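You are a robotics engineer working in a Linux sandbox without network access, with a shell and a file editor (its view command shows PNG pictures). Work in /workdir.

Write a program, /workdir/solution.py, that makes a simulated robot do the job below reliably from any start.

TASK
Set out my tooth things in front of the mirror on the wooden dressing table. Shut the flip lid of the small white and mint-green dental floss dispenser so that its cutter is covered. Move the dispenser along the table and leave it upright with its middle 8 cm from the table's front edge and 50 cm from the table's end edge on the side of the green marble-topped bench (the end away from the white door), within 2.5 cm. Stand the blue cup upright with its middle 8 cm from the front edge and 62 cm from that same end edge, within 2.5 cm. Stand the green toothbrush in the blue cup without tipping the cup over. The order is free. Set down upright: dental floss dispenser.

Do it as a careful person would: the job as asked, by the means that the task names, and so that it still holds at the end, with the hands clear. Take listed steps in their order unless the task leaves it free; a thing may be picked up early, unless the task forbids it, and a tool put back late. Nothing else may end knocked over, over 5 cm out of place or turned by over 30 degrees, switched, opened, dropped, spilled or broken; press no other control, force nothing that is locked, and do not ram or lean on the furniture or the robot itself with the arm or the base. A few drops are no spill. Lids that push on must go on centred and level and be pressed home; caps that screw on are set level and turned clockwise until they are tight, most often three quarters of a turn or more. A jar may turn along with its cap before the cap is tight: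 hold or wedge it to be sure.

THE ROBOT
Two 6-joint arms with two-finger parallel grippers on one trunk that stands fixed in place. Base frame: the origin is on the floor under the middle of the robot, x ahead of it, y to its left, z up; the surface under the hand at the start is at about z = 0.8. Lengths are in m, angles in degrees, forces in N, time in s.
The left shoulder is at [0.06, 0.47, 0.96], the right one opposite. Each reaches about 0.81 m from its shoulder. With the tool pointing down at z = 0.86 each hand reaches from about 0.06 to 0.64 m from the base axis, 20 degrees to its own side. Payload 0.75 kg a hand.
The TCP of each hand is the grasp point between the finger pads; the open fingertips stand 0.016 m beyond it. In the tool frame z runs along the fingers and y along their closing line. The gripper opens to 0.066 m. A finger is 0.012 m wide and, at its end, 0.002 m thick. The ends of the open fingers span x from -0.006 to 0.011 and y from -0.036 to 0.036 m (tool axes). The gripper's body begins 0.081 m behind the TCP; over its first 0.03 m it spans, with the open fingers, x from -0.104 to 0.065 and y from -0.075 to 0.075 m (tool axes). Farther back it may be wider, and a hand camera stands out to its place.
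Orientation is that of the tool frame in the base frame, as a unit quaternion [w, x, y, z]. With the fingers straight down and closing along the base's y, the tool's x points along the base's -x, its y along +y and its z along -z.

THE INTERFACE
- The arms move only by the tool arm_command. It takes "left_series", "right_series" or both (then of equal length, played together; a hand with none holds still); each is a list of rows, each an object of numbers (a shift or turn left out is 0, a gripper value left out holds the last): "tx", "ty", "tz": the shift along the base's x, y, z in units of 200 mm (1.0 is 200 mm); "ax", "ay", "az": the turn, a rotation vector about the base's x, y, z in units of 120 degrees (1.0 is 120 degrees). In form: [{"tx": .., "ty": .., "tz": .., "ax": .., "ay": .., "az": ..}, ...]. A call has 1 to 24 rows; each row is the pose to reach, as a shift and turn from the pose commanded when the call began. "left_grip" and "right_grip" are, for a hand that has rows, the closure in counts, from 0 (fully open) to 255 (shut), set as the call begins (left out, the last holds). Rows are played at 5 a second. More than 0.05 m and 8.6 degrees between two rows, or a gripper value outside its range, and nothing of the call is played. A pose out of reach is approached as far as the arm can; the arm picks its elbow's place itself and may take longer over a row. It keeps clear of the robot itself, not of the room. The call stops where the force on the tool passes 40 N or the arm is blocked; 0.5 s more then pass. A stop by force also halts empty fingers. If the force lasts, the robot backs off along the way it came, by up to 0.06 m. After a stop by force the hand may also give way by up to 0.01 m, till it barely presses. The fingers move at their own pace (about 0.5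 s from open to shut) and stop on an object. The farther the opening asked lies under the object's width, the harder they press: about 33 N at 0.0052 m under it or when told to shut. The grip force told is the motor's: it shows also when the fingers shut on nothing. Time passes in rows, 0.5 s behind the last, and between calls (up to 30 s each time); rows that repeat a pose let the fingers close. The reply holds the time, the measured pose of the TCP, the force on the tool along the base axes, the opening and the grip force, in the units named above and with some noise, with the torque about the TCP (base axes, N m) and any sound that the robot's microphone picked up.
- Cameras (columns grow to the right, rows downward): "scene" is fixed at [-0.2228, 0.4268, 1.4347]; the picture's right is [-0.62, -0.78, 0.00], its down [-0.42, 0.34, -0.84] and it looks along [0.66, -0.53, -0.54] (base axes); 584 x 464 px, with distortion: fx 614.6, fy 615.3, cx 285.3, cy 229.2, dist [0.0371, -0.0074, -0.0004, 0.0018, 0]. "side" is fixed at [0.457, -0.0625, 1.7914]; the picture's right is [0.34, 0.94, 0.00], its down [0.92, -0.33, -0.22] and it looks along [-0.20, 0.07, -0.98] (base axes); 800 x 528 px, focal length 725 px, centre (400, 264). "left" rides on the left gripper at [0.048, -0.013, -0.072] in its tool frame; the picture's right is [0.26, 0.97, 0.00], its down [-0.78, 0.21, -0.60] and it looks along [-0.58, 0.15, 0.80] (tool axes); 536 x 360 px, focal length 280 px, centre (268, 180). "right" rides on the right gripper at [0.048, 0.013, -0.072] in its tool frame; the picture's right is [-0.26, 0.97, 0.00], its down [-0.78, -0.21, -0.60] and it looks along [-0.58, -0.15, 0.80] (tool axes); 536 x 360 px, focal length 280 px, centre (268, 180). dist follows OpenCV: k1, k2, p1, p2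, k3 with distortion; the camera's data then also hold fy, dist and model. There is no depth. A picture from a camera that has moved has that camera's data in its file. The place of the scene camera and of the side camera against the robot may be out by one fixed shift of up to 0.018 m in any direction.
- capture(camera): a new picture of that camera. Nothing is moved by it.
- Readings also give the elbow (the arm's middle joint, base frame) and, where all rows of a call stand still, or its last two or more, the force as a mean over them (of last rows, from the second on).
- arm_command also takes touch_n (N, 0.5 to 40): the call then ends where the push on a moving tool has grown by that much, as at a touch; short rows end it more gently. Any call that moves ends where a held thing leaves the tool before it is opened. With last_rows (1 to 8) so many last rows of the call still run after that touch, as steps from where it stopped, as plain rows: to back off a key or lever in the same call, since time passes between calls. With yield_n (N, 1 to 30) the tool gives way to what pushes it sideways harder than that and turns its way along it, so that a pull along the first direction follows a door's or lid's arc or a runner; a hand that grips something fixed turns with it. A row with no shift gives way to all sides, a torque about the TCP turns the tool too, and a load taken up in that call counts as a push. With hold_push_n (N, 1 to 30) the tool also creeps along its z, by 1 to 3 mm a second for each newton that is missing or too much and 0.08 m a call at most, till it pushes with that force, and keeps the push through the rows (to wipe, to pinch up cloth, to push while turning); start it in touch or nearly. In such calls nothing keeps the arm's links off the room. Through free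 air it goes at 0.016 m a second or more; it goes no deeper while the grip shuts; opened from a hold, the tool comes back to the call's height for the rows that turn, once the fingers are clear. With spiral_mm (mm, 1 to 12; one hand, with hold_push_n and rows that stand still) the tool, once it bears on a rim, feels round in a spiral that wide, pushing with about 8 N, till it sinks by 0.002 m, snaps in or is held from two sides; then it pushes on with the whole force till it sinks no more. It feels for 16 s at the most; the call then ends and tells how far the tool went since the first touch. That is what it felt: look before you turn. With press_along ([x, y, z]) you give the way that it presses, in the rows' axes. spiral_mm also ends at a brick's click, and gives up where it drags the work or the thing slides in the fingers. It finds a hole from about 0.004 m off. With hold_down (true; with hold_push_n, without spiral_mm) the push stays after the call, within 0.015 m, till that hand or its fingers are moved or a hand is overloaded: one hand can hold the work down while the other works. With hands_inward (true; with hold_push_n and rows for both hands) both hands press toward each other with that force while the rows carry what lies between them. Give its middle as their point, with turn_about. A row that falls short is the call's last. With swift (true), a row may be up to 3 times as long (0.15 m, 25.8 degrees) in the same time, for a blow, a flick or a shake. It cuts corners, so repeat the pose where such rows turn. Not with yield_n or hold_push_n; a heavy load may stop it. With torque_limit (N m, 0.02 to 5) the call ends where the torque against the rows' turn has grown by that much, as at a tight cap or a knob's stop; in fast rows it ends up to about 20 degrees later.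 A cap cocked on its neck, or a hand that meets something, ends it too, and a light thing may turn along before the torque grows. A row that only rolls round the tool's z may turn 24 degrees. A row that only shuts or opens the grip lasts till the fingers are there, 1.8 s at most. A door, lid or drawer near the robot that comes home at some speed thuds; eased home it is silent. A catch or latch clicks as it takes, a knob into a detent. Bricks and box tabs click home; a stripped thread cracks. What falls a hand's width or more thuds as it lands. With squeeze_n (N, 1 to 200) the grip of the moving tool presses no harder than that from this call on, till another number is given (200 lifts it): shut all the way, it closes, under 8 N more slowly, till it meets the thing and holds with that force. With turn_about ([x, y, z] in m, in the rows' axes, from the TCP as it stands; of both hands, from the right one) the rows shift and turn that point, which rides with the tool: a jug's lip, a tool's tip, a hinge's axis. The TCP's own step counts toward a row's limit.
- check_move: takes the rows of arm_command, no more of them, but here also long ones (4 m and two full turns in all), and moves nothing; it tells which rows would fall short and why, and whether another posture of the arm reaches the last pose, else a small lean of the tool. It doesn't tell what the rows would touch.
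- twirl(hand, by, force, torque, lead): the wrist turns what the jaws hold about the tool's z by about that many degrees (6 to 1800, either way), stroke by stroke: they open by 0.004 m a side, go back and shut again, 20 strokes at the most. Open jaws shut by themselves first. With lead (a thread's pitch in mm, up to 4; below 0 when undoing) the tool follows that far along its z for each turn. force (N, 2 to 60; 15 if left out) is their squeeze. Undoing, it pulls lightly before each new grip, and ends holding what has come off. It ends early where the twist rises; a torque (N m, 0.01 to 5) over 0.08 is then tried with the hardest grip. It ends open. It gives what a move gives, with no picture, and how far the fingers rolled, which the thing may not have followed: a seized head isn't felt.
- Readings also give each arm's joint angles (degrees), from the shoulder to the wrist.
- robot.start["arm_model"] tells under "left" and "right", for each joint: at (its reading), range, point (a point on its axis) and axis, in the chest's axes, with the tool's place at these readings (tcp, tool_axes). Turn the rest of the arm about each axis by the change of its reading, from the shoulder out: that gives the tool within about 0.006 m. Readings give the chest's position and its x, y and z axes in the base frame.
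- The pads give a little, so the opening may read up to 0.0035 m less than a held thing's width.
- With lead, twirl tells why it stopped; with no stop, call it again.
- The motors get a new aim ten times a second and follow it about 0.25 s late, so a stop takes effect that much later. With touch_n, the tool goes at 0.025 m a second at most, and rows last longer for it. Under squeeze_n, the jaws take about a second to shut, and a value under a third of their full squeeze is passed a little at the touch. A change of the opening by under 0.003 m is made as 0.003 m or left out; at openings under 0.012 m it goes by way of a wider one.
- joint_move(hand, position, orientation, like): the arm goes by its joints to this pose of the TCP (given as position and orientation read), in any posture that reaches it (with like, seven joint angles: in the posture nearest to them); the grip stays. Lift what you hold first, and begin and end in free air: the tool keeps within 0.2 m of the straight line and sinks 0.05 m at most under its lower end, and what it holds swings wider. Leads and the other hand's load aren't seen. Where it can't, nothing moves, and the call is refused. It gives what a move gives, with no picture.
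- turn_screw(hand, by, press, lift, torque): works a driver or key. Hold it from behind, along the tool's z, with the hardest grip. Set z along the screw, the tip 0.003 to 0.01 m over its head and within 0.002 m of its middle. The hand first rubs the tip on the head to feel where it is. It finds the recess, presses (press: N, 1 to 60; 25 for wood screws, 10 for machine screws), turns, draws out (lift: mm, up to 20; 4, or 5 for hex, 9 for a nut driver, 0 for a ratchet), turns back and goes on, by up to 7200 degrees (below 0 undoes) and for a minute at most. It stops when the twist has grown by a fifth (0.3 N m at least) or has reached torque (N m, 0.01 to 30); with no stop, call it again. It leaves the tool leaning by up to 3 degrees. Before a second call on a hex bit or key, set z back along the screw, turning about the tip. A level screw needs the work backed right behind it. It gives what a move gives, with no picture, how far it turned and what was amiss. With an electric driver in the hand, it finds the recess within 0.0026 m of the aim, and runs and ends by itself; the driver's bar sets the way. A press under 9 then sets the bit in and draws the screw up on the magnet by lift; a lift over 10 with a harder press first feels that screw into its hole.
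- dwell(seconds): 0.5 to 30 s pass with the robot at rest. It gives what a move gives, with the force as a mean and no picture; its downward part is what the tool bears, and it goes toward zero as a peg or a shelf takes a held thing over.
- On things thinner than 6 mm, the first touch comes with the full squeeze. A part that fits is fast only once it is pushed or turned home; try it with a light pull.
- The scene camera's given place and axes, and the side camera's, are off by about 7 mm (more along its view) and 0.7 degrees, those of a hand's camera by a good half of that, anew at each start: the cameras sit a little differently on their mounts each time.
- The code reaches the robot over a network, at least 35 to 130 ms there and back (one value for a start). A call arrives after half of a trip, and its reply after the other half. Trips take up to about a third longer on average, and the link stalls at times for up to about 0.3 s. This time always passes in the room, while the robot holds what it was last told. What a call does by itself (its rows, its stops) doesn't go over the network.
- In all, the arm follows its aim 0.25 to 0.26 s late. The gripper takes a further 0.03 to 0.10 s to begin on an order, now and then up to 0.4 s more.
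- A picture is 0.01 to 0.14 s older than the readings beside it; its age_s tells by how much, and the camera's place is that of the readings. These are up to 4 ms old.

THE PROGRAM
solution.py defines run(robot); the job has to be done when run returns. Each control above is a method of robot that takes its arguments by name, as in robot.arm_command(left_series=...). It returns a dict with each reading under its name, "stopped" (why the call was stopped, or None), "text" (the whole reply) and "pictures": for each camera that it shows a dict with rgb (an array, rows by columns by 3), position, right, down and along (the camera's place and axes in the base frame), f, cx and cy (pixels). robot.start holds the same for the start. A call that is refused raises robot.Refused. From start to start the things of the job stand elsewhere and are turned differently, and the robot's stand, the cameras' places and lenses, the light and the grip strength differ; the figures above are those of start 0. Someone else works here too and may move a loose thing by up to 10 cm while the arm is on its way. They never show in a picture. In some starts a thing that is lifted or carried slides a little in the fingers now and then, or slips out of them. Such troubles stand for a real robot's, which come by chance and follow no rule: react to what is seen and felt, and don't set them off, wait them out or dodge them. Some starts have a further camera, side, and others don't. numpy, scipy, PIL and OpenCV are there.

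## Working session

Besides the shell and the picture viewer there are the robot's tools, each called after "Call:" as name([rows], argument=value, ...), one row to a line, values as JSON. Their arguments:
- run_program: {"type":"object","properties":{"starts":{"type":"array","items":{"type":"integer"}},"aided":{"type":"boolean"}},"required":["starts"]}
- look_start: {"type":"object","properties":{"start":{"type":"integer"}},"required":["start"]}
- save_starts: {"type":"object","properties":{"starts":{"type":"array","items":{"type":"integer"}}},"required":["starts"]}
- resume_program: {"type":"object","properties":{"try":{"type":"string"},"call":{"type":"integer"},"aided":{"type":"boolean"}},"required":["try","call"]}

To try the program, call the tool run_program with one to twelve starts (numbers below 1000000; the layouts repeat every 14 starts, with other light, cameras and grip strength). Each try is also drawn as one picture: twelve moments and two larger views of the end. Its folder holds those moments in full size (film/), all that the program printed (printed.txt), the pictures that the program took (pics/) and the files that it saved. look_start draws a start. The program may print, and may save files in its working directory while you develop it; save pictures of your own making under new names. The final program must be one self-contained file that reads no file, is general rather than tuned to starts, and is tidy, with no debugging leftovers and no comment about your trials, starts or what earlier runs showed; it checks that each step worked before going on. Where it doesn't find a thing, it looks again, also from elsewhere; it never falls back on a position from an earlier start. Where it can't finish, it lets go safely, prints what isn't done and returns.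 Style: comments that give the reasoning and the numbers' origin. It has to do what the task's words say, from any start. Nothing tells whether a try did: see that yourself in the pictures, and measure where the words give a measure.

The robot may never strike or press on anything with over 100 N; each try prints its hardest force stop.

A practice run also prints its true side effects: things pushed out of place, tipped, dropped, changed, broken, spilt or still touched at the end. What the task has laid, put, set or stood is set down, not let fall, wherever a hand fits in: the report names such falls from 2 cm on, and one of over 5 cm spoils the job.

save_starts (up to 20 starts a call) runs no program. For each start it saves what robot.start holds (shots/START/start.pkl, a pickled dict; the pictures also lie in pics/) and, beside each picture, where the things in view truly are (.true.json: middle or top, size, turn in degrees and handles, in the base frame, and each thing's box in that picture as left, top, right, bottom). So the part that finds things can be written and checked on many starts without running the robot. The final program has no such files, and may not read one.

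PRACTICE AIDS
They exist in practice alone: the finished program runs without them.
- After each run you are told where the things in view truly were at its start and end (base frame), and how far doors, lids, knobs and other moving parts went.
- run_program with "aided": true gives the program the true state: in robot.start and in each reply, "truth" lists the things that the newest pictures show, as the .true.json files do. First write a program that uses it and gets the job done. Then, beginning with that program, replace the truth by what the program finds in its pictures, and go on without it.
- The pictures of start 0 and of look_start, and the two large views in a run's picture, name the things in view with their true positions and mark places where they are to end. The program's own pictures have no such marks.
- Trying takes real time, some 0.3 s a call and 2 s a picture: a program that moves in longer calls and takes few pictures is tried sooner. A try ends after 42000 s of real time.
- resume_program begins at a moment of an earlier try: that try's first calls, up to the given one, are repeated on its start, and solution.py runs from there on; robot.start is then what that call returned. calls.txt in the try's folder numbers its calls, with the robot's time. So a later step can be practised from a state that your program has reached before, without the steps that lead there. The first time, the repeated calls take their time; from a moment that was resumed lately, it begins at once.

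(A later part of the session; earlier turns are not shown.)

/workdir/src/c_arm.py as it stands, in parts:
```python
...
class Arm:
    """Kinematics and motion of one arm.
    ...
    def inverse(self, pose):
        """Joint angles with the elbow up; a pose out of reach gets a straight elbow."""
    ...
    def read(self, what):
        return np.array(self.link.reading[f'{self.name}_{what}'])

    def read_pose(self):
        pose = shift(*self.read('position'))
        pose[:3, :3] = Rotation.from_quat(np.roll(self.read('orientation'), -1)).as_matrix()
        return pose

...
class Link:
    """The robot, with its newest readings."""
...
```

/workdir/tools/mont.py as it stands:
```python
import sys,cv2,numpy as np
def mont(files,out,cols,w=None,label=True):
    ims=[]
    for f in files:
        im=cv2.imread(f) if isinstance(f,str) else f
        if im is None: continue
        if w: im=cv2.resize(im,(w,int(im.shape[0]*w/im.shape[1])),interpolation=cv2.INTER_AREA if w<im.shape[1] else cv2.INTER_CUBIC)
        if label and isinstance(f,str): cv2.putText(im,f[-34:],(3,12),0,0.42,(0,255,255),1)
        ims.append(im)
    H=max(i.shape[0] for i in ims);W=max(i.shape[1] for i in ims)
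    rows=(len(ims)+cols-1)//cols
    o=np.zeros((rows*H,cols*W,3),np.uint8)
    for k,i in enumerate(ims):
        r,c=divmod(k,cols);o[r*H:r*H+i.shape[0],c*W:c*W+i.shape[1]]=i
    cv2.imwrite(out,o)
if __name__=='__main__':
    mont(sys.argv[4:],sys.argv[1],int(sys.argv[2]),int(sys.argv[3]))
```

```bash
cd /workdir; cat runs/010_start2/dev.txt | cut -c1-260; head -60 runs/010_start8/dev.txt | cut -c1-260
```

```text
[38] surveyed {'dispenser': array([ 348.0,  158.0]), 'cup': array([ 348.0,   38.0])} [-0.3  0.6 -0.4  1.2  1.5  0.8  1.6  0.5 -0.1 -3.7 -0.1  1.0] 5s 
    dispenser [ 356.7    1.1  149.7  110.7] [0.36, 0.001, 0.818] 149.0 0 
    brush [439.1 113.9  91.9  -2.6] [0.443, 0.114, 0.808] 92.0 0 
    cup [405.0 -90.9   0.0   0.0] [0.408, -0.091, 0.843] 111.0 0
[38] == shut_lid
[38] plan dispenser 0s {} left head -120 tilt 15 to [ 328.0  120.0  818.0  180.0] lift 14
[43]  look left dispenser [ 356.6    1.2  149.7  110.4] [0.36, 0.001, 0.818] 149.0 0
[45]  look left dispenser [ 356.4    1.5  149.7  109.4] [0.36, 0.001, 0.818] 149.0 0
[50] grip left dispenser gap 0.0391 err [ 1.8 -0.6  1.3]
[59]  look left cup [404.4 -90.3   0.0   0.0] [0.408, -0.091, 0.843] 111.0 0 | dispenser [ 331.3  117.6 -179.3  103.3] [0.335, 0.117, 0.818] -180.0 0 | brush [ 437.4   88.6   89.8   36.3] [0.443, 0.114, 0.808] 92.0 0
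[59] == shut_lid
[62]  look left dispenser [ 331.2  117.4 -179.1  114.4] [0.335, 0.117, 0.818] -180.0 0 | brush [ 436.8  108.6   92.9   36.4] [0.443, 0.114, 0.808] 92.0 0
[66]  look right dispenser [ 331.0  117.8 -179.0  114.2] [0.335, 0.117, 0.818] -180.0 0 | brush [ 435.7  111.1   92.8   41.2] [0.443, 0.114, 0.808] 92.0 0
[68]  look left dispenser [ 331.0  117.9 -179.0  115.9] [0.335, 0.117, 0.818] -180.0 0
[73] grip left dispenser gap 0.0391 err [-1.5  1.2  1.4]
[74]  look right brush [ 435.5  111.4   92.7   43.2] [0.443, 0.114, 0.808] 92.0 0
[78]   tip [-0.7 27.5 -5.6] [-1.5 -5.6 -3.1] lid [0.335, 0.1, 0.843] 110.1 | body [0.335, 0.116, 0.819] -179.0 0
[81]   tip [-2.1 12.9  4.4] [ 1.8  0.1  5.9] lid [0.335, 0.109, 0.848] 54.2 | body [0.335, 0.117, 0.819] -179.0 0
[84]   tip [-1.8 12.1  5.6] [ 1.9 -3.5 -2.6] lid [0.335, 0.111, 0.848] 47.3 | body [0.335, 0.117, 0.819] -179.0 1
[87]   tip [  2.4   4.5  11.7] [-0.4 -3.6 -3.6] lid [0.335, 0.116, 0.845] 12.3 | body [0.335, 0.117, 0.819] -179.0 1
[90]   tip [-0.7 -4.6 15.5] [ -8.7 -17.6   5.5] lid [0.337, 0.123, 0.845] 11.7 | body [0.337, 0.119, 0.82] -179.0 11
[93]   tip [ -0.7 -12.4  16.1] [-3.9 -9.9  6.8] lid [0.337, 0.129, 0.844] 11.6 | body [0.337, 0.12, 0.82] -179.0 24
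[95]   tip [ -0.5 -13.7  16.1] [ 0.0 -5.3  9.1] lid [0.337, 0.13, 0.844] 11.5 | body [0.337, 0.12, 0.82] -179.0 26
[97]   tip [  0.1 -13.2  14.2] [-3.1 -5.6 10.3] lid [0.337, 0.131, 0.843] 11.7 | body [0.337, 0.12, 0.82] -179.0 26
[99]   tip [ -0.0 -13.6  13.1] [-4.2 -9.5 12.9] lid [0.337, 0.132, 0.843] 11.5 | body [0.337, 0.12, 0.82] -179.0 29
[104]  look left brush [ 435.6  111.6   92.8   35.8] [0.443, 0.114, 0.808] 92.0 0
[106]  look right brush [ 435.9  111.4   92.9   37.9] [0.443, 0.114, 0.808] 92.0 0
[106] == set_out dispenser
[106] plan dispenser 0s {} left head -89 tilt 0 to [ 348.0  158.0  818.0  180.0] lift 14
[111]  look left cup [405.1 -90.4   0.0   0.0] [0.408, -0.091, 0.843] 111.0 0 | brush [ 437.5  112.0   93.0   35.1] [0.443, 0.114, 0.808] 92.0 0
[111]     try: Job(robot).run()
         ~~~~~~~~~~~~~~^^
  File "solution.py", line 1035, in run
    self.set_out('dispenser')
    ~~~~~~~~~~~~^^^^^^^^^^^^^
  File "solution.py", line 1067, in g
    r=f(self,*a,**k)
  File "solution.py", line 994, in set_out
    self.bring(name, lambda obstacles: (poses, np.ones(len(poses))))
    ~~~~~~~~~~^^^^^^^^^^^^^^^^^^^^^^^^^^^^^^^^^^^^^^^^^^^^^^^^^^^^^^
  File "solution.py", line 955, in bring
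    self.carry(name, *move)
    ~~~~~~~~~~^^^^^^^^^^^^^
  File "solution.py", line 941, in carry
    self.approach(arm, name, grasp, OPENING[name])
    ~~~~~~~~~~~~~^^^^^^^^^^^^^^^^^^^^^^^^^^^^^^^^^
  File "solution.py", line 924, in approach
    self.confirm(arm, name, planned)
    ~~~~~~~~~~~~^^^^^^^^^^^^^^^^^^^^
  File "solution.py", line 915, in confirm
    raise Trouble(f'the {name} is not where it was')
<run_path>.Trouble: the dispenser is not where it was

[38] surveyed {'dispenser': array([ 346.0,   62.0]), 'cup': array([346.0, -58.0])} [ 0.7  0.1 -0.0 -1.0  3.0 -0.1  0.3 -0.0  0.3  0.3  0.6 -1.3] 5s 
    dispenser [377.4 -57.4 131.0 109.7] [0.384, -0.06, 0.818] 131.0 0 
    brush [443.8  74.2  91.4  -4.6] [0.451, 0.071, 0.808] 91.0 0 
    cup [ 390.9 -177.6    0.0    0.0] [0.397, -0.18, 0.843] 27.0 0
[38] == shut_lid
[38] plan dispenser 1s {} right head -139 tilt 0 to [ 326.0    0.0  818.0  120.0] lift 14
[41]  look right dispenser [377.4 -57.6 130.9 109.8] [0.384, -0.06, 0.818] 131.0 0 | brush [443.8  74.5  91.3  -4.7] [0.451, 0.071, 0.808] 91.0 0
[43]  look right dispenser [377.4 -57.9 130.8 109.8] [0.384, -0.06, 0.818] 131.0 0 | brush [443.8  74.6  91.3  -4.7] [0.451, 0.071, 0.808] 91.0 0
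[48] grip right dispenser gap 0.0392 err [ 1.3  0.3  1.0]
[57]  look right dispenser [326.5  -0.4 120.0 109.9] [0.333, -0.002, 0.818] 120.0 0 | brush [443.5  74.9  91.3  -4.5] [0.451, 0.071, 0.808] 91.0 0
[57] == shut_lid
[57] plan dispenser 0s {} left head -150 tilt 0 to [ 386.0   40.0  818.0    0.0] lift 14
[61]  look left dispenser [326.8  -0.7 120.1 109.9] [0.333, -0.002, 0.818] 120.0 0 | brush [444.2  74.1  91.3  -4.3] [0.451, 0.071, 0.808] 91.0 0
[63]  look left dispenser [327.0  -0.9 120.1 109.8] [0.333, -0.002, 0.818] 120.0 0 | brush [444.6  73.9  91.3  -4.3] [0.451, 0.071, 0.808] 91.0 0
[68] grip left dispenser gap 0.0392 err [ 0.2  1.1 -0.3]
[77]  look left dispenser [ 385.5   40.8    0.4  109.6] [0.393, 0.039, 0.818] 0.0 0
[77] == shut_lid
[82]  look right dispenser [ 386.8   41.6    0.4  109.2] [0.393, 0.039, 0.818] 0.0 0 | brush [444.4  73.8  91.4  -4.4] [0.451, 0.071, 0.808] 91.0 0
[86]  look left dispenser [ 387.0   40.4    0.4  109.8] [0.393, 0.039, 0.818] 0.0 0 | brush [444.4  74.0  91.5  -3.1] [0.451, 0.071, 0.808] 91.0 0
[88]  look right dispenser [ 387.6   41.4    0.5  110.5] [0.393, 0.039, 0.818] 0.0 0 | brush [444.7  74.1  91.5  -3.3] [0.451, 0.071, 0.808] 91.0 0
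[93] grip right dispenser gap 0.0392 err [ 0.5 -0.9  0.1]
[94]  look left brush [444.4  74.0  91.7  -2.3] [0.451, 0.071, 0.808] 91.0 0
[98]   tip [-0.4 27.8 -4.6] [-2.8  3.3 -5.6] lid [0.393, 0.055, 0.844] 110.1 | body [0.393, 0.039, 0.82] 0.0 0
[101]   tip [ 0.8 15.2 -1.3] [ 5.7 -3.0 -6.5] lid [0.393, 0.055, 0.845] 110.1 | body [0.393, 0.039, 0.821] 0.0 0
[104]   tip [  0.1  12.2   5.0] [ 2.2  0.6 -8.2] lid [0.394, 0.051, 0.848] 84.6 | body [0.394, 0.038, 0.821] 0.0 0
[107]   tip [  0.1   4.4  13.0] [ 2.3  1.4  1.8] lid [0.394, 0.043, 0.849] 39.5 | body [0.394, 0.038, 0.821] 0.0 0
[110]   tip [ 1.8 -3.0 17.0] [-9.4 12.9  4.5] lid [0.396, 0.037, 0.847] 11.0 | body [0.396, 0.036, 0.821] 0.0 0
[113]   tip [  3.0 -12.9  17.3] [-5.6 12.3  8.9] lid [0.397, 0.029, 0.845] 9.9 | body [0.397, 0.034, 0.82] 0.0 13
[115]   tip [  2.9 -14.0  16.9] [  4.0   3.4  11.5] lid [0.397, 0.028, 0.844] 9.5 | body [0.397, 0.034, 0.819] 0.0 14
[117]   tip [  1.6 -13.0  14.7] [  5.3   1.1  15.3] lid [0.397, 0.028, 0.844] 9.5 | body [0.397, 0.034, 0.819] 0.0 15
[119]   tip [  1.7 -13.6  14.6] [-4.9 10.7 22.3] lid [0.397, 0.027, 0.844] 8.1 | body [0.397, 0.033, 0.819] 0.0 15
[124]  look right dispenser [388.3  40.6  -0.0   6.9] [0.394, 0.038, 0.818] -2.0 0 | brush [444.3  74.0  91.7  -2.4] [0.451, 0.071, 0.808] 91.0 0
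[126]  look left dispenser [ 389.0   38.4    0.3    6.4] [0.394, 0.038, 0.818] -2.0 0 | brush [444.7  74.1  91.7  -1.6] [0.451, 0.071, 0.808] 91.0 0
[126] == set_out dispenser
[126] plan dispenser 0s {} left head 90 tilt 0 to [ 346.0   62.0  818.0    0.0] lift 14
[132]  look left dispenser [388.9  39.5  -1.3   7.5] [0.394, 0.038, 0.818] -2.0 0
[134]  look left dispenser [388.9  39.7  -1.6   8.3] [0.394, 0.038, 0.818] -2.0 0
[139] grip left dispenser gap 0.0392 err [-0.0 -0.9  2.1]
[148]  look left dispenser [ 348.1   61.8    0.1    9.2] [0.353, 0.059, 0.818] 0.0 0
[148] == shut_lid
[148] plan dispenser 0s {} left head 90 tilt 0 to [ 386.0   40.0  818.0    0.0] lift 14
[151]  look left dispenser [ 348.2   61.6    0.1    8.9] [0.353, 0.059, 0.818] 0.0 0
[153]  look left dispenser [ 348.1   61.5    0.1    8.7] [0.353, 0.059, 0.818] 0.0 0
[157] grip left dispenser gap 0.0392 err [-1.3  1.1 -0.9]
[165]  look left dispenser [ 389.2   39.0    0.2    8.4] [0.394, 0.036, 0.818] 0.0 0
[165] == shut_lid
[171]  look right dispenser [ 389.0   39.2    0.2    8.4] [0.394, 0.036, 0.818] 0.0 0 | brush [444.5  73.8  91.7  -1.8] [0.451, 0.071, 0.808] 91.0 0
[175]  look left dispenser [ 389.1   38.4    0.1    8.3] [0.394, 0.036, 0.818] 0.0 0 | brush [444.6  73.8  91.7  -1.7] [0.451, 0.071, 0.808] 91.0 0
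[177]  look right brush [444.6  73.8  91.7  -1.8] [0.451, 0.071, 0.808] 91.0 0
[182] grip right dispenser gap 0.0392 err [-0.6 -0.4 -1.5]
[183]  look left brush [444.4  73.8  91.8  -1.5] [0.451, 0.071, 0.808] 91.0 0
[187]   tip [-0.9 26.8 -4.5] [-2.9  3.1 -5.8] lid [0.396, 0.036, 0.845] 12.7 | body [0.396, 0.035, 0.819] 0.0 0
[190]   tip [-0.2 13.5 -0.3] [ 4.5 -4.4 -6.6] lid [0.396, 0.036, 0.846] 12.7 | body [0.396, 0.035, 0.82] 0.0 0
[193]   tip [-0.7 11.5  6.1] [ 0.6  0.5 -7.1] lid [0.396, 0.036, 0.846] 12.7 | body [0.396, 0.035, 0.82] 0.0 0
[195]   tip [-0.4  5.2 12.5] [ 0.0  1.4 -8.9] lid [0.396, 0.036, 0.846] 12.7 | body [0.396, 0.035, 0.82] 0.0 0
[198]   tip [ 1.8 -3.6 18.4] [-9.6 10.8  4.5] lid [0.397, 0.035, 0.846] 12.1 | body [0.397, 0.034, 0.821] 0.0 0
[201]   tip [  5.9 -12.5  17.2] [ 6.5  5.0  7.0] lid [0.401, 0.028, 0.844] 9.1 | body [0.401, 0.029, 0.819] 0.0 5
[203]   tip [  5.4 -12.4  17.0] [  8.8   1.5  10.3] lid [0.401, 0.028, 0.844] 8.8 | body [0.401, 0.029, 0.819] 0.0 5
[205]   tip [  5.2 -12.4  16.9] [ 12.3   1.3  15.0] lid [0.4, 0.028, 0.844] 9.2 | body [0.401, 0.029, 0.819] 0.0 5
[207]   tip [  4.9 -12.5  16.6] [  8.2   6.1  21.5] lid [0.4, 0.028, 0.844] 8.7 | body [0.4, 0.029, 0.819] 0.0 5
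```

View /workdir/runs/010_start2/film.png

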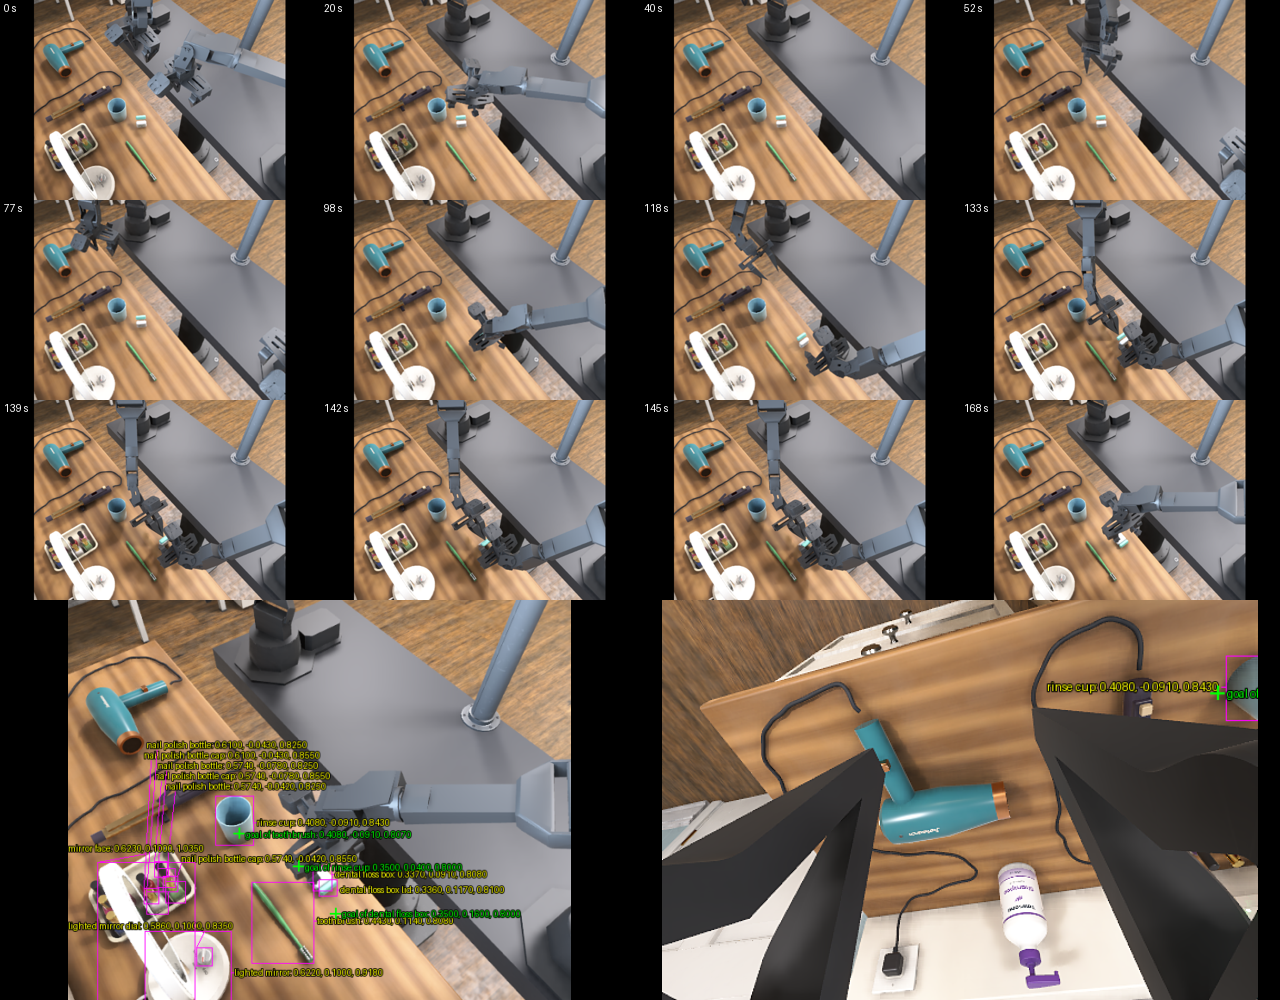

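```bash
cd /workdir; cat > tools/aims.py <<'E'
import sys,pickle,glob
exec(''.join(open(f).read() for f in sorted(glob.glob('src/[a-c]_*.py'))))
np.set_printoptions(precision=2,suppress=True,linewidth=220,floatmode='fixed',sign=' ')
class R: pass
def trace(run):
    L=pickle.load(open(f'runs/{run}/log.pkl','rb'));r=R();r.start=L[0][2];link=Link(r);arms={h:Arm(link,h) for h in('left','right')}
    cmd={h:a.read_pose() for h,a in arms.items()}
    for i,(n,kw,o) in enumerate(L):
        link.reading.update(o)
        if n!='arm_command': continue
        for h,a in arms.items():
            rows=kw.get(h+'_series')
            if rows:
                w=rows[-1];c=cmd[h].copy();c[:3,3]+=[w.get(k,0)*.2 for k in('tx','ty','tz')];c[:3,:3]=Rotation.from_rotvec([w.get(k,0)*rad(120) for k in('ax','ay','az')]).as_matrix()@c[:3,:3];cmd[h]=c
            yield i,h,len(rows or []),o['t'],np.degrees(a.inverse(cmd[h])),np.degrees(a.q),a.read_pose(),a.read('ft_force')
if __name__=='__main__':
    h=sys.argv[2];lo,hi=int(sys.argv[3]),int(sys.argv[4]);last=None
    for i,hh,n,t,c,q,P,F in trace(sys.argv[1]):
        if hh!=h: continue
        if lo<=i<=hi: print(i,n,'%.1f'%t,'aim-q',c-q,'dq',q-last,'z %.1f'%(P[2,3]*1000),F)
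        last=q
E
python3 tools/aims.py 010_start8 right 80 112; python3 tools/aims.py 010_start8 left 84 120
```

```text
80 24 137.9 aim-q [ 0.67  0.21 -0.03  0.70 -2.03 -0.72] dq [ 21.96  47.00  -0.48  55.41 -53.75 -95.86] z 930.2 [-9.60 -8.40  0.70]
81 5 139.5 aim-q [ 0.57  0.11  0.35  0.18 -1.66 -0.11] dq [  6.74  17.41 -12.11  10.34 -11.25 -17.22] z 858.3 [ 4.20  2.80  5.40]
83 0 141.4 aim-q [ 0.57  0.04  0.18 -0.23 -1.66  0.31] dq [-0.01  0.06  0.17  0.40 -0.01 -0.42] z 857.3 [ 3.60  0.60  5.50]
84 0 146.9 aim-q [ 0.53 -0.10  0.09 -0.20 -1.62  0.25] dq [ 0.04  0.15  0.09 -0.02 -0.03  0.06] z 855.3 [ 0.40 -0.40  4.30]
85 0 149.1 aim-q [ 0.51 -0.17  0.07 -0.24 -1.61  0.20] dq [ 0.02  0.06  0.02  0.03 -0.01  0.05] z 854.6 [-0.10 -0.70  5.20]
87 3 150.6 aim-q [ 0.75  0.18 -0.39  0.78 -2.09 -0.62] dq [ 1.90  4.18 -4.24 -0.41 -1.50  1.89] z 837.4 [-10.50 -12.60   4.50]
89 3 154.6 aim-q [ 0.79  0.43 -0.86  0.31 -1.76 -0.52] dq [ 2.09  4.79 -4.81  1.55 -2.01  0.42] z 819.0 [-10.40 -14.40   5.50]
90 2 155.6 aim-q [ 0.56 -1.29 -0.87 -0.09 -1.30  0.29] dq [ 0.28  0.02 -0.22  0.04 -0.17 -0.84] z 820.1 [-4.60 -5.00 -3.50]
91 1 156.4 aim-q [ 0.30 -2.03 -0.80  0.14 -1.14  0.17] dq [ 0.03 -0.14 -0.12 -0.69  0.30  1.01] z 821.4 [ 2.20  3.10 -7.90]
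92 1 157.2 aim-q [ 0.22 -2.27 -0.24  0.13 -1.19 -0.11] dq [-0.15 -0.51 -0.10  0.27  0.22  0.16] z 827.7 [ 6.50  9.00 -9.10]
93 1 158.7 aim-q [ 0.18 -2.06 -0.32  0.27 -1.06 -0.26] dq [ 0.04 -0.21  0.09 -0.15 -0.13  0.14] z 829.1 [ 7.70  9.70 -3.00]
95 0 160.2 aim-q [ 0.22 -2.04 -0.31  0.20 -1.18 -0.22] dq [-0.04 -0.02 -0.01  0.08  0.12 -0.04] z 829.5 [ 7.00  8.80 -2.00]
96 0 161.6 aim-q [ 0.28 -2.05 -0.24  0.30 -1.32 -0.14] dq [-0.06  0.01 -0.07 -0.10  0.13 -0.08] z 829.7 [ 8.70  8.10 -2.10]
97 0 162.6 aim-q [ 0.25 -1.98 -0.39  0.03 -1.13 -0.02] dq [ 0.03 -0.07  0.14  0.26 -0.18 -0.12] z 829.9 [ 6.90  8.00 -2.60]
99 0 163.7 aim-q [ 0.24 -1.90 -0.41  0.12 -1.15 -0.13] dq [ 0.01 -0.08  0.02 -0.09  0.02  0.11] z 830.5 [ 5.10  8.60 -8.10]
100 0 164.7 aim-q [ 0.25 -1.88 -0.39  0.17 -1.17 -0.18] dq [-0.01 -0.01 -0.02 -0.05  0.02  0.05] z 830.7 [ 6.20  6.30 -7.90]
102 0 165.5 aim-q [ 0.27 -1.84 -0.38  0.37 -1.12 -0.32] dq [-0.02 -0.04 -0.00 -0.20 -0.04  0.14] z 830.9 [ 5.80  6.70 -8.70]
103 0 166.3 aim-q [ 0.31 -1.85 -0.34  0.43 -1.23 -0.22] dq [-0.04  0.01 -0.05 -0.06  0.11 -0.10] z 831.0 [ 4.90  6.30 -7.20]
105 0 167.2 aim-q [ 0.34 -1.83 -0.34  0.46 -1.27 -0.24] dq [-0.03 -0.02  0.00 -0.04  0.03  0.02] z 831.2 [ 4.50  5.90 -7.10]
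106 0 168.2 aim-q [ 0.35 -1.80 -0.37  0.59 -1.25 -0.15] dq [-0.01 -0.03  0.04 -0.12 -0.01 -0.09] z 831.1 [ 5.60  5.60 -8.30]
108 0 169.1 aim-q [ 0.51 -1.79 -0.40  0.58 -1.31 -0.18] dq [-0.16 -0.01  0.02  0.01  0.05  0.03] z 831.1 [ 5.60  4.20 -7.10]
109 0 169.9 aim-q [ 0.53 -1.74 -0.41  0.68 -1.15 -0.28] dq [-0.02 -0.05  0.01 -0.09 -0.16  0.10] z 831.4 [ 5.10  4.50 -7.30]
111 0 170.7 aim-q [ 0.72 -1.72 -0.59  0.26 -1.14  0.24] dq [-0.19 -0.02  0.18  0.42 -0.01 -0.52] z 831.1 [ 6.00  2.80 -6.40]
112 0 171.6 aim-q [ 0.71 -1.71 -0.55  0.60 -1.20  0.08] dq [ 0.01 -0.00 -0.04 -0.34  0.06  0.16] z 830.9 [ 4.90  2.10 -7.30]
84 24 146.9 aim-q [-0.57  0.75  0.69 -0.91 -2.10  1.39] dq [  0.67  40.22  11.98 -64.03 -35.54 116.03] z 934.3 [ 2.10 -0.10  6.00]
85 7 149.1 aim-q [-0.82  0.72  0.58 -2.22 -1.89  2.10] dq [ -9.09  13.35  -1.79 -23.69 -16.45  30.93] z 868.5 [-1.00  2.20  3.60]
87 0 150.6 aim-q [-0.77  0.68  0.69 -2.83 -1.80  2.53] dq [-0.05  0.04 -0.11  0.60 -0.09 -0.43] z 867.6 [ 1.20  2.20  3.60]
89 0 154.6 aim-q [-0.73  0.61  0.57 -2.62 -1.71  2.33] dq [-0.03  0.07  0.13 -0.20 -0.10  0.19] z 866.6 [-0.80  1.20  3.60]
90 0 155.6 aim-q [-0.73  0.59  0.57 -2.61 -1.71  2.31] dq [ 0.00  0.02  0.00 -0.02 -0.00  0.02] z 866.5 [-0.80  1.70  4.10]
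91 0 156.4 aim-q [-0.73  0.59  0.54 -2.58 -1.70  2.28] dq [-0.01  0.00  0.02 -0.03 -0.01  0.04] z 866.4 [-0.80  1.50  3.20]
92 0 157.2 aim-q [-0.78  0.50  0.64 -2.75 -1.90  2.38] dq [ 0.05  0.08 -0.10  0.17  0.20 -0.10] z 866.3 [-1.70  1.40  2.60]
93 0 158.7 aim-q [-0.77  0.48  0.62 -2.70 -1.89  2.32] dq [-0.01  0.02  0.02 -0.04 -0.01  0.06] z 866.1 [-0.80  1.90  2.60]
95 1 160.2 aim-q [-0.70  0.54  0.60 -2.71 -1.70  2.43] dq [-0.07 -0.06  0.02  0.01 -0.19 -0.11] z 866.1 [ 2.20  0.40  2.20]
96 4 161.6 aim-q [-0.81  1.00 -0.38 -2.93 -1.65  2.88] dq [-6.77  7.41 -5.19 -8.52 -4.34  3.76] z 836.0 [-7.50  7.10  5.80]
97 2 162.6 aim-q [-0.81 -0.88 -0.15 -2.82 -1.82  2.86] dq [-0.12  0.18 -0.47 -0.08 -0.03  0.31] z 836.8 [-2.80  3.30 -5.60]
99 2 163.7 aim-q [-0.89  0.58 -0.12 -2.95 -1.81  2.66] dq [-1.36  0.32 -1.73  0.03 -1.16 -1.07] z 840.4 [-10.10   8.80   3.30]
100 2 164.7 aim-q [-0.83 -1.12  0.39 -2.98 -1.62  2.46] dq [-0.17  0.03 -0.02 -0.14 -0.11  0.01] z 840.3 [ 5.70 -3.00 -6.50]
102 1 165.5 aim-q [-0.90 -1.40 -0.31 -2.59 -1.55  1.99] dq [-0.40 -0.43 -0.11  0.31 -0.44 -1.21] z 843.3 [ 4.50  0.80 -8.70]
103 1 166.3 aim-q [-0.87 -1.31 -0.48 -2.27 -1.38  1.87] dq [-0.03 -0.38 -0.01  0.03  0.05 -0.33] z 846.7 [ 2.20  0.60 -8.20]
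105 1 167.2 aim-q [-0.92 -1.28 -0.44 -2.27 -1.68  1.85] dq [-0.74 -0.49 -1.28  1.37 -0.28 -2.32] z 855.1 [-0.90  2.60 -8.50]
106 2 168.2 aim-q [-0.88  0.35  0.16 -2.47 -1.64  2.26] dq [-0.09  0.00 -0.04  0.07 -0.16 -0.39] z 854.9 [ 2.30  1.40  1.80]
108 1 169.1 aim-q [-1.18  0.53 -0.59 -2.20 -1.93  1.85] dq [-0.70  0.05 -1.05  0.18 -0.47 -1.00] z 859.0 [-8.90 12.10  4.30]
109 1 169.9 aim-q [-1.38  0.63 -0.54 -2.29 -1.93  1.72] dq [-0.06  0.04 -0.26  0.34 -0.23 -0.28] z 859.1 [-9.40 12.90  4.50]
111 1 170.7 aim-q [-1.73  1.12 -0.70 -2.40 -1.84  1.78] dq [-0.68  0.49 -1.04 -0.27 -0.67 -0.63] z 859.7 [-7.30 13.90  6.80]
112 1 171.6 aim-q [-1.74  1.26 -0.52 -1.57 -1.63  1.45] dq [-0.34  0.33 -0.26 -0.97 -0.09  0.39] z 859.4 [-5.60 12.30  8.90]
114 1 172.5 aim-q [-1.65  1.65  0.10 -1.00 -1.37  1.43] dq [-0.12  0.16 -0.11 -0.24 -0.03  0.32] z 858.9 [  4.00   3.40  11.50]
116 1 173.4 aim-q [-1.56  2.20  0.39 -1.25 -1.57  1.96] dq [ 0.15  0.27  0.00  0.34  0.48  0.08] z 856.7 [  5.30   1.10  15.30]
118 1 174.3 aim-q [-1.84  3.16  0.55 -1.31 -2.03  2.33] dq [ 0.03  0.18  0.07 -0.83  0.30  0.99] z 856.4 [-4.90 10.70 22.30]
120 2 175.3 aim-q [-1.75 -0.44  0.38 -1.34 -2.09  1.31] dq [-0.19 -0.77  0.61  4.05 -0.61 -3.89] z 853.0 [12.70 -3.10 -3.20]
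```

```bash
cd /workdir; ls runs/010_start2/pics | tr '\n' ' '; python3 - <<'E'
import pickle
L=pickle.load(open('runs/010_start2/log.pkl','rb'))
print(L[99][2].keys());print(L[99][2]['text'])
E
cd runs/010_start2/pics; python3 ../../../tools/mont.py ../../../view/a.png 3 536 $(ls 0[4-9]*_left.png 0[4-9]*_right.png 1*_left.png 1*_right.png | sort | tail -12)
```

```text
000_left.json 000_left.png 000_right.json 000_right.png 000_scene.json 000_scene.png 000_side.json 000_side.png 001_left.json 001_left.png 002_right.json 002_right.png 006_left.json 006_left.png 008_left.json 008_left.png 011_left.json 011_left.png 015_left.json 015_left.png 019_left.json 019_left.png 022_left.json 022_left.png 024_left.json 024_left.png 027_left.json 027_left.png 029_left.json 029_left.png 033_right.json 033_right.png 036_right.json 036_right.png 038_right.json 038_right.png 042_right.json 042_right.png 046_right.json 046_right.png 049_right.json 049_right.png 055_left.json 055_left.png 057_left.json 057_left.png 074_left.json 074_left.png 078_left.json 078_left.png 083_right.json 083_right.png 085_left.json 085_left.png 092_right.json 092_right.png 097_scene.json 097_scene.png 100_scene.json 100_scene.png 103_scene.json 103_scene.png 106_scene.json 106_scene.png 109_scene.json 109_scene.png 112_scene.json 112_scene.png 114_scene.json 114_scene.png 116_scene.json 116_scene.png 118_scene.json 118_scene.png 123_left.json 123_left.png 126_right.json 126_right.png 132_left.json 132_left.png dict_keys(['stopped', 'text', 'taken', 'truth', 'pictures'])
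taken
```

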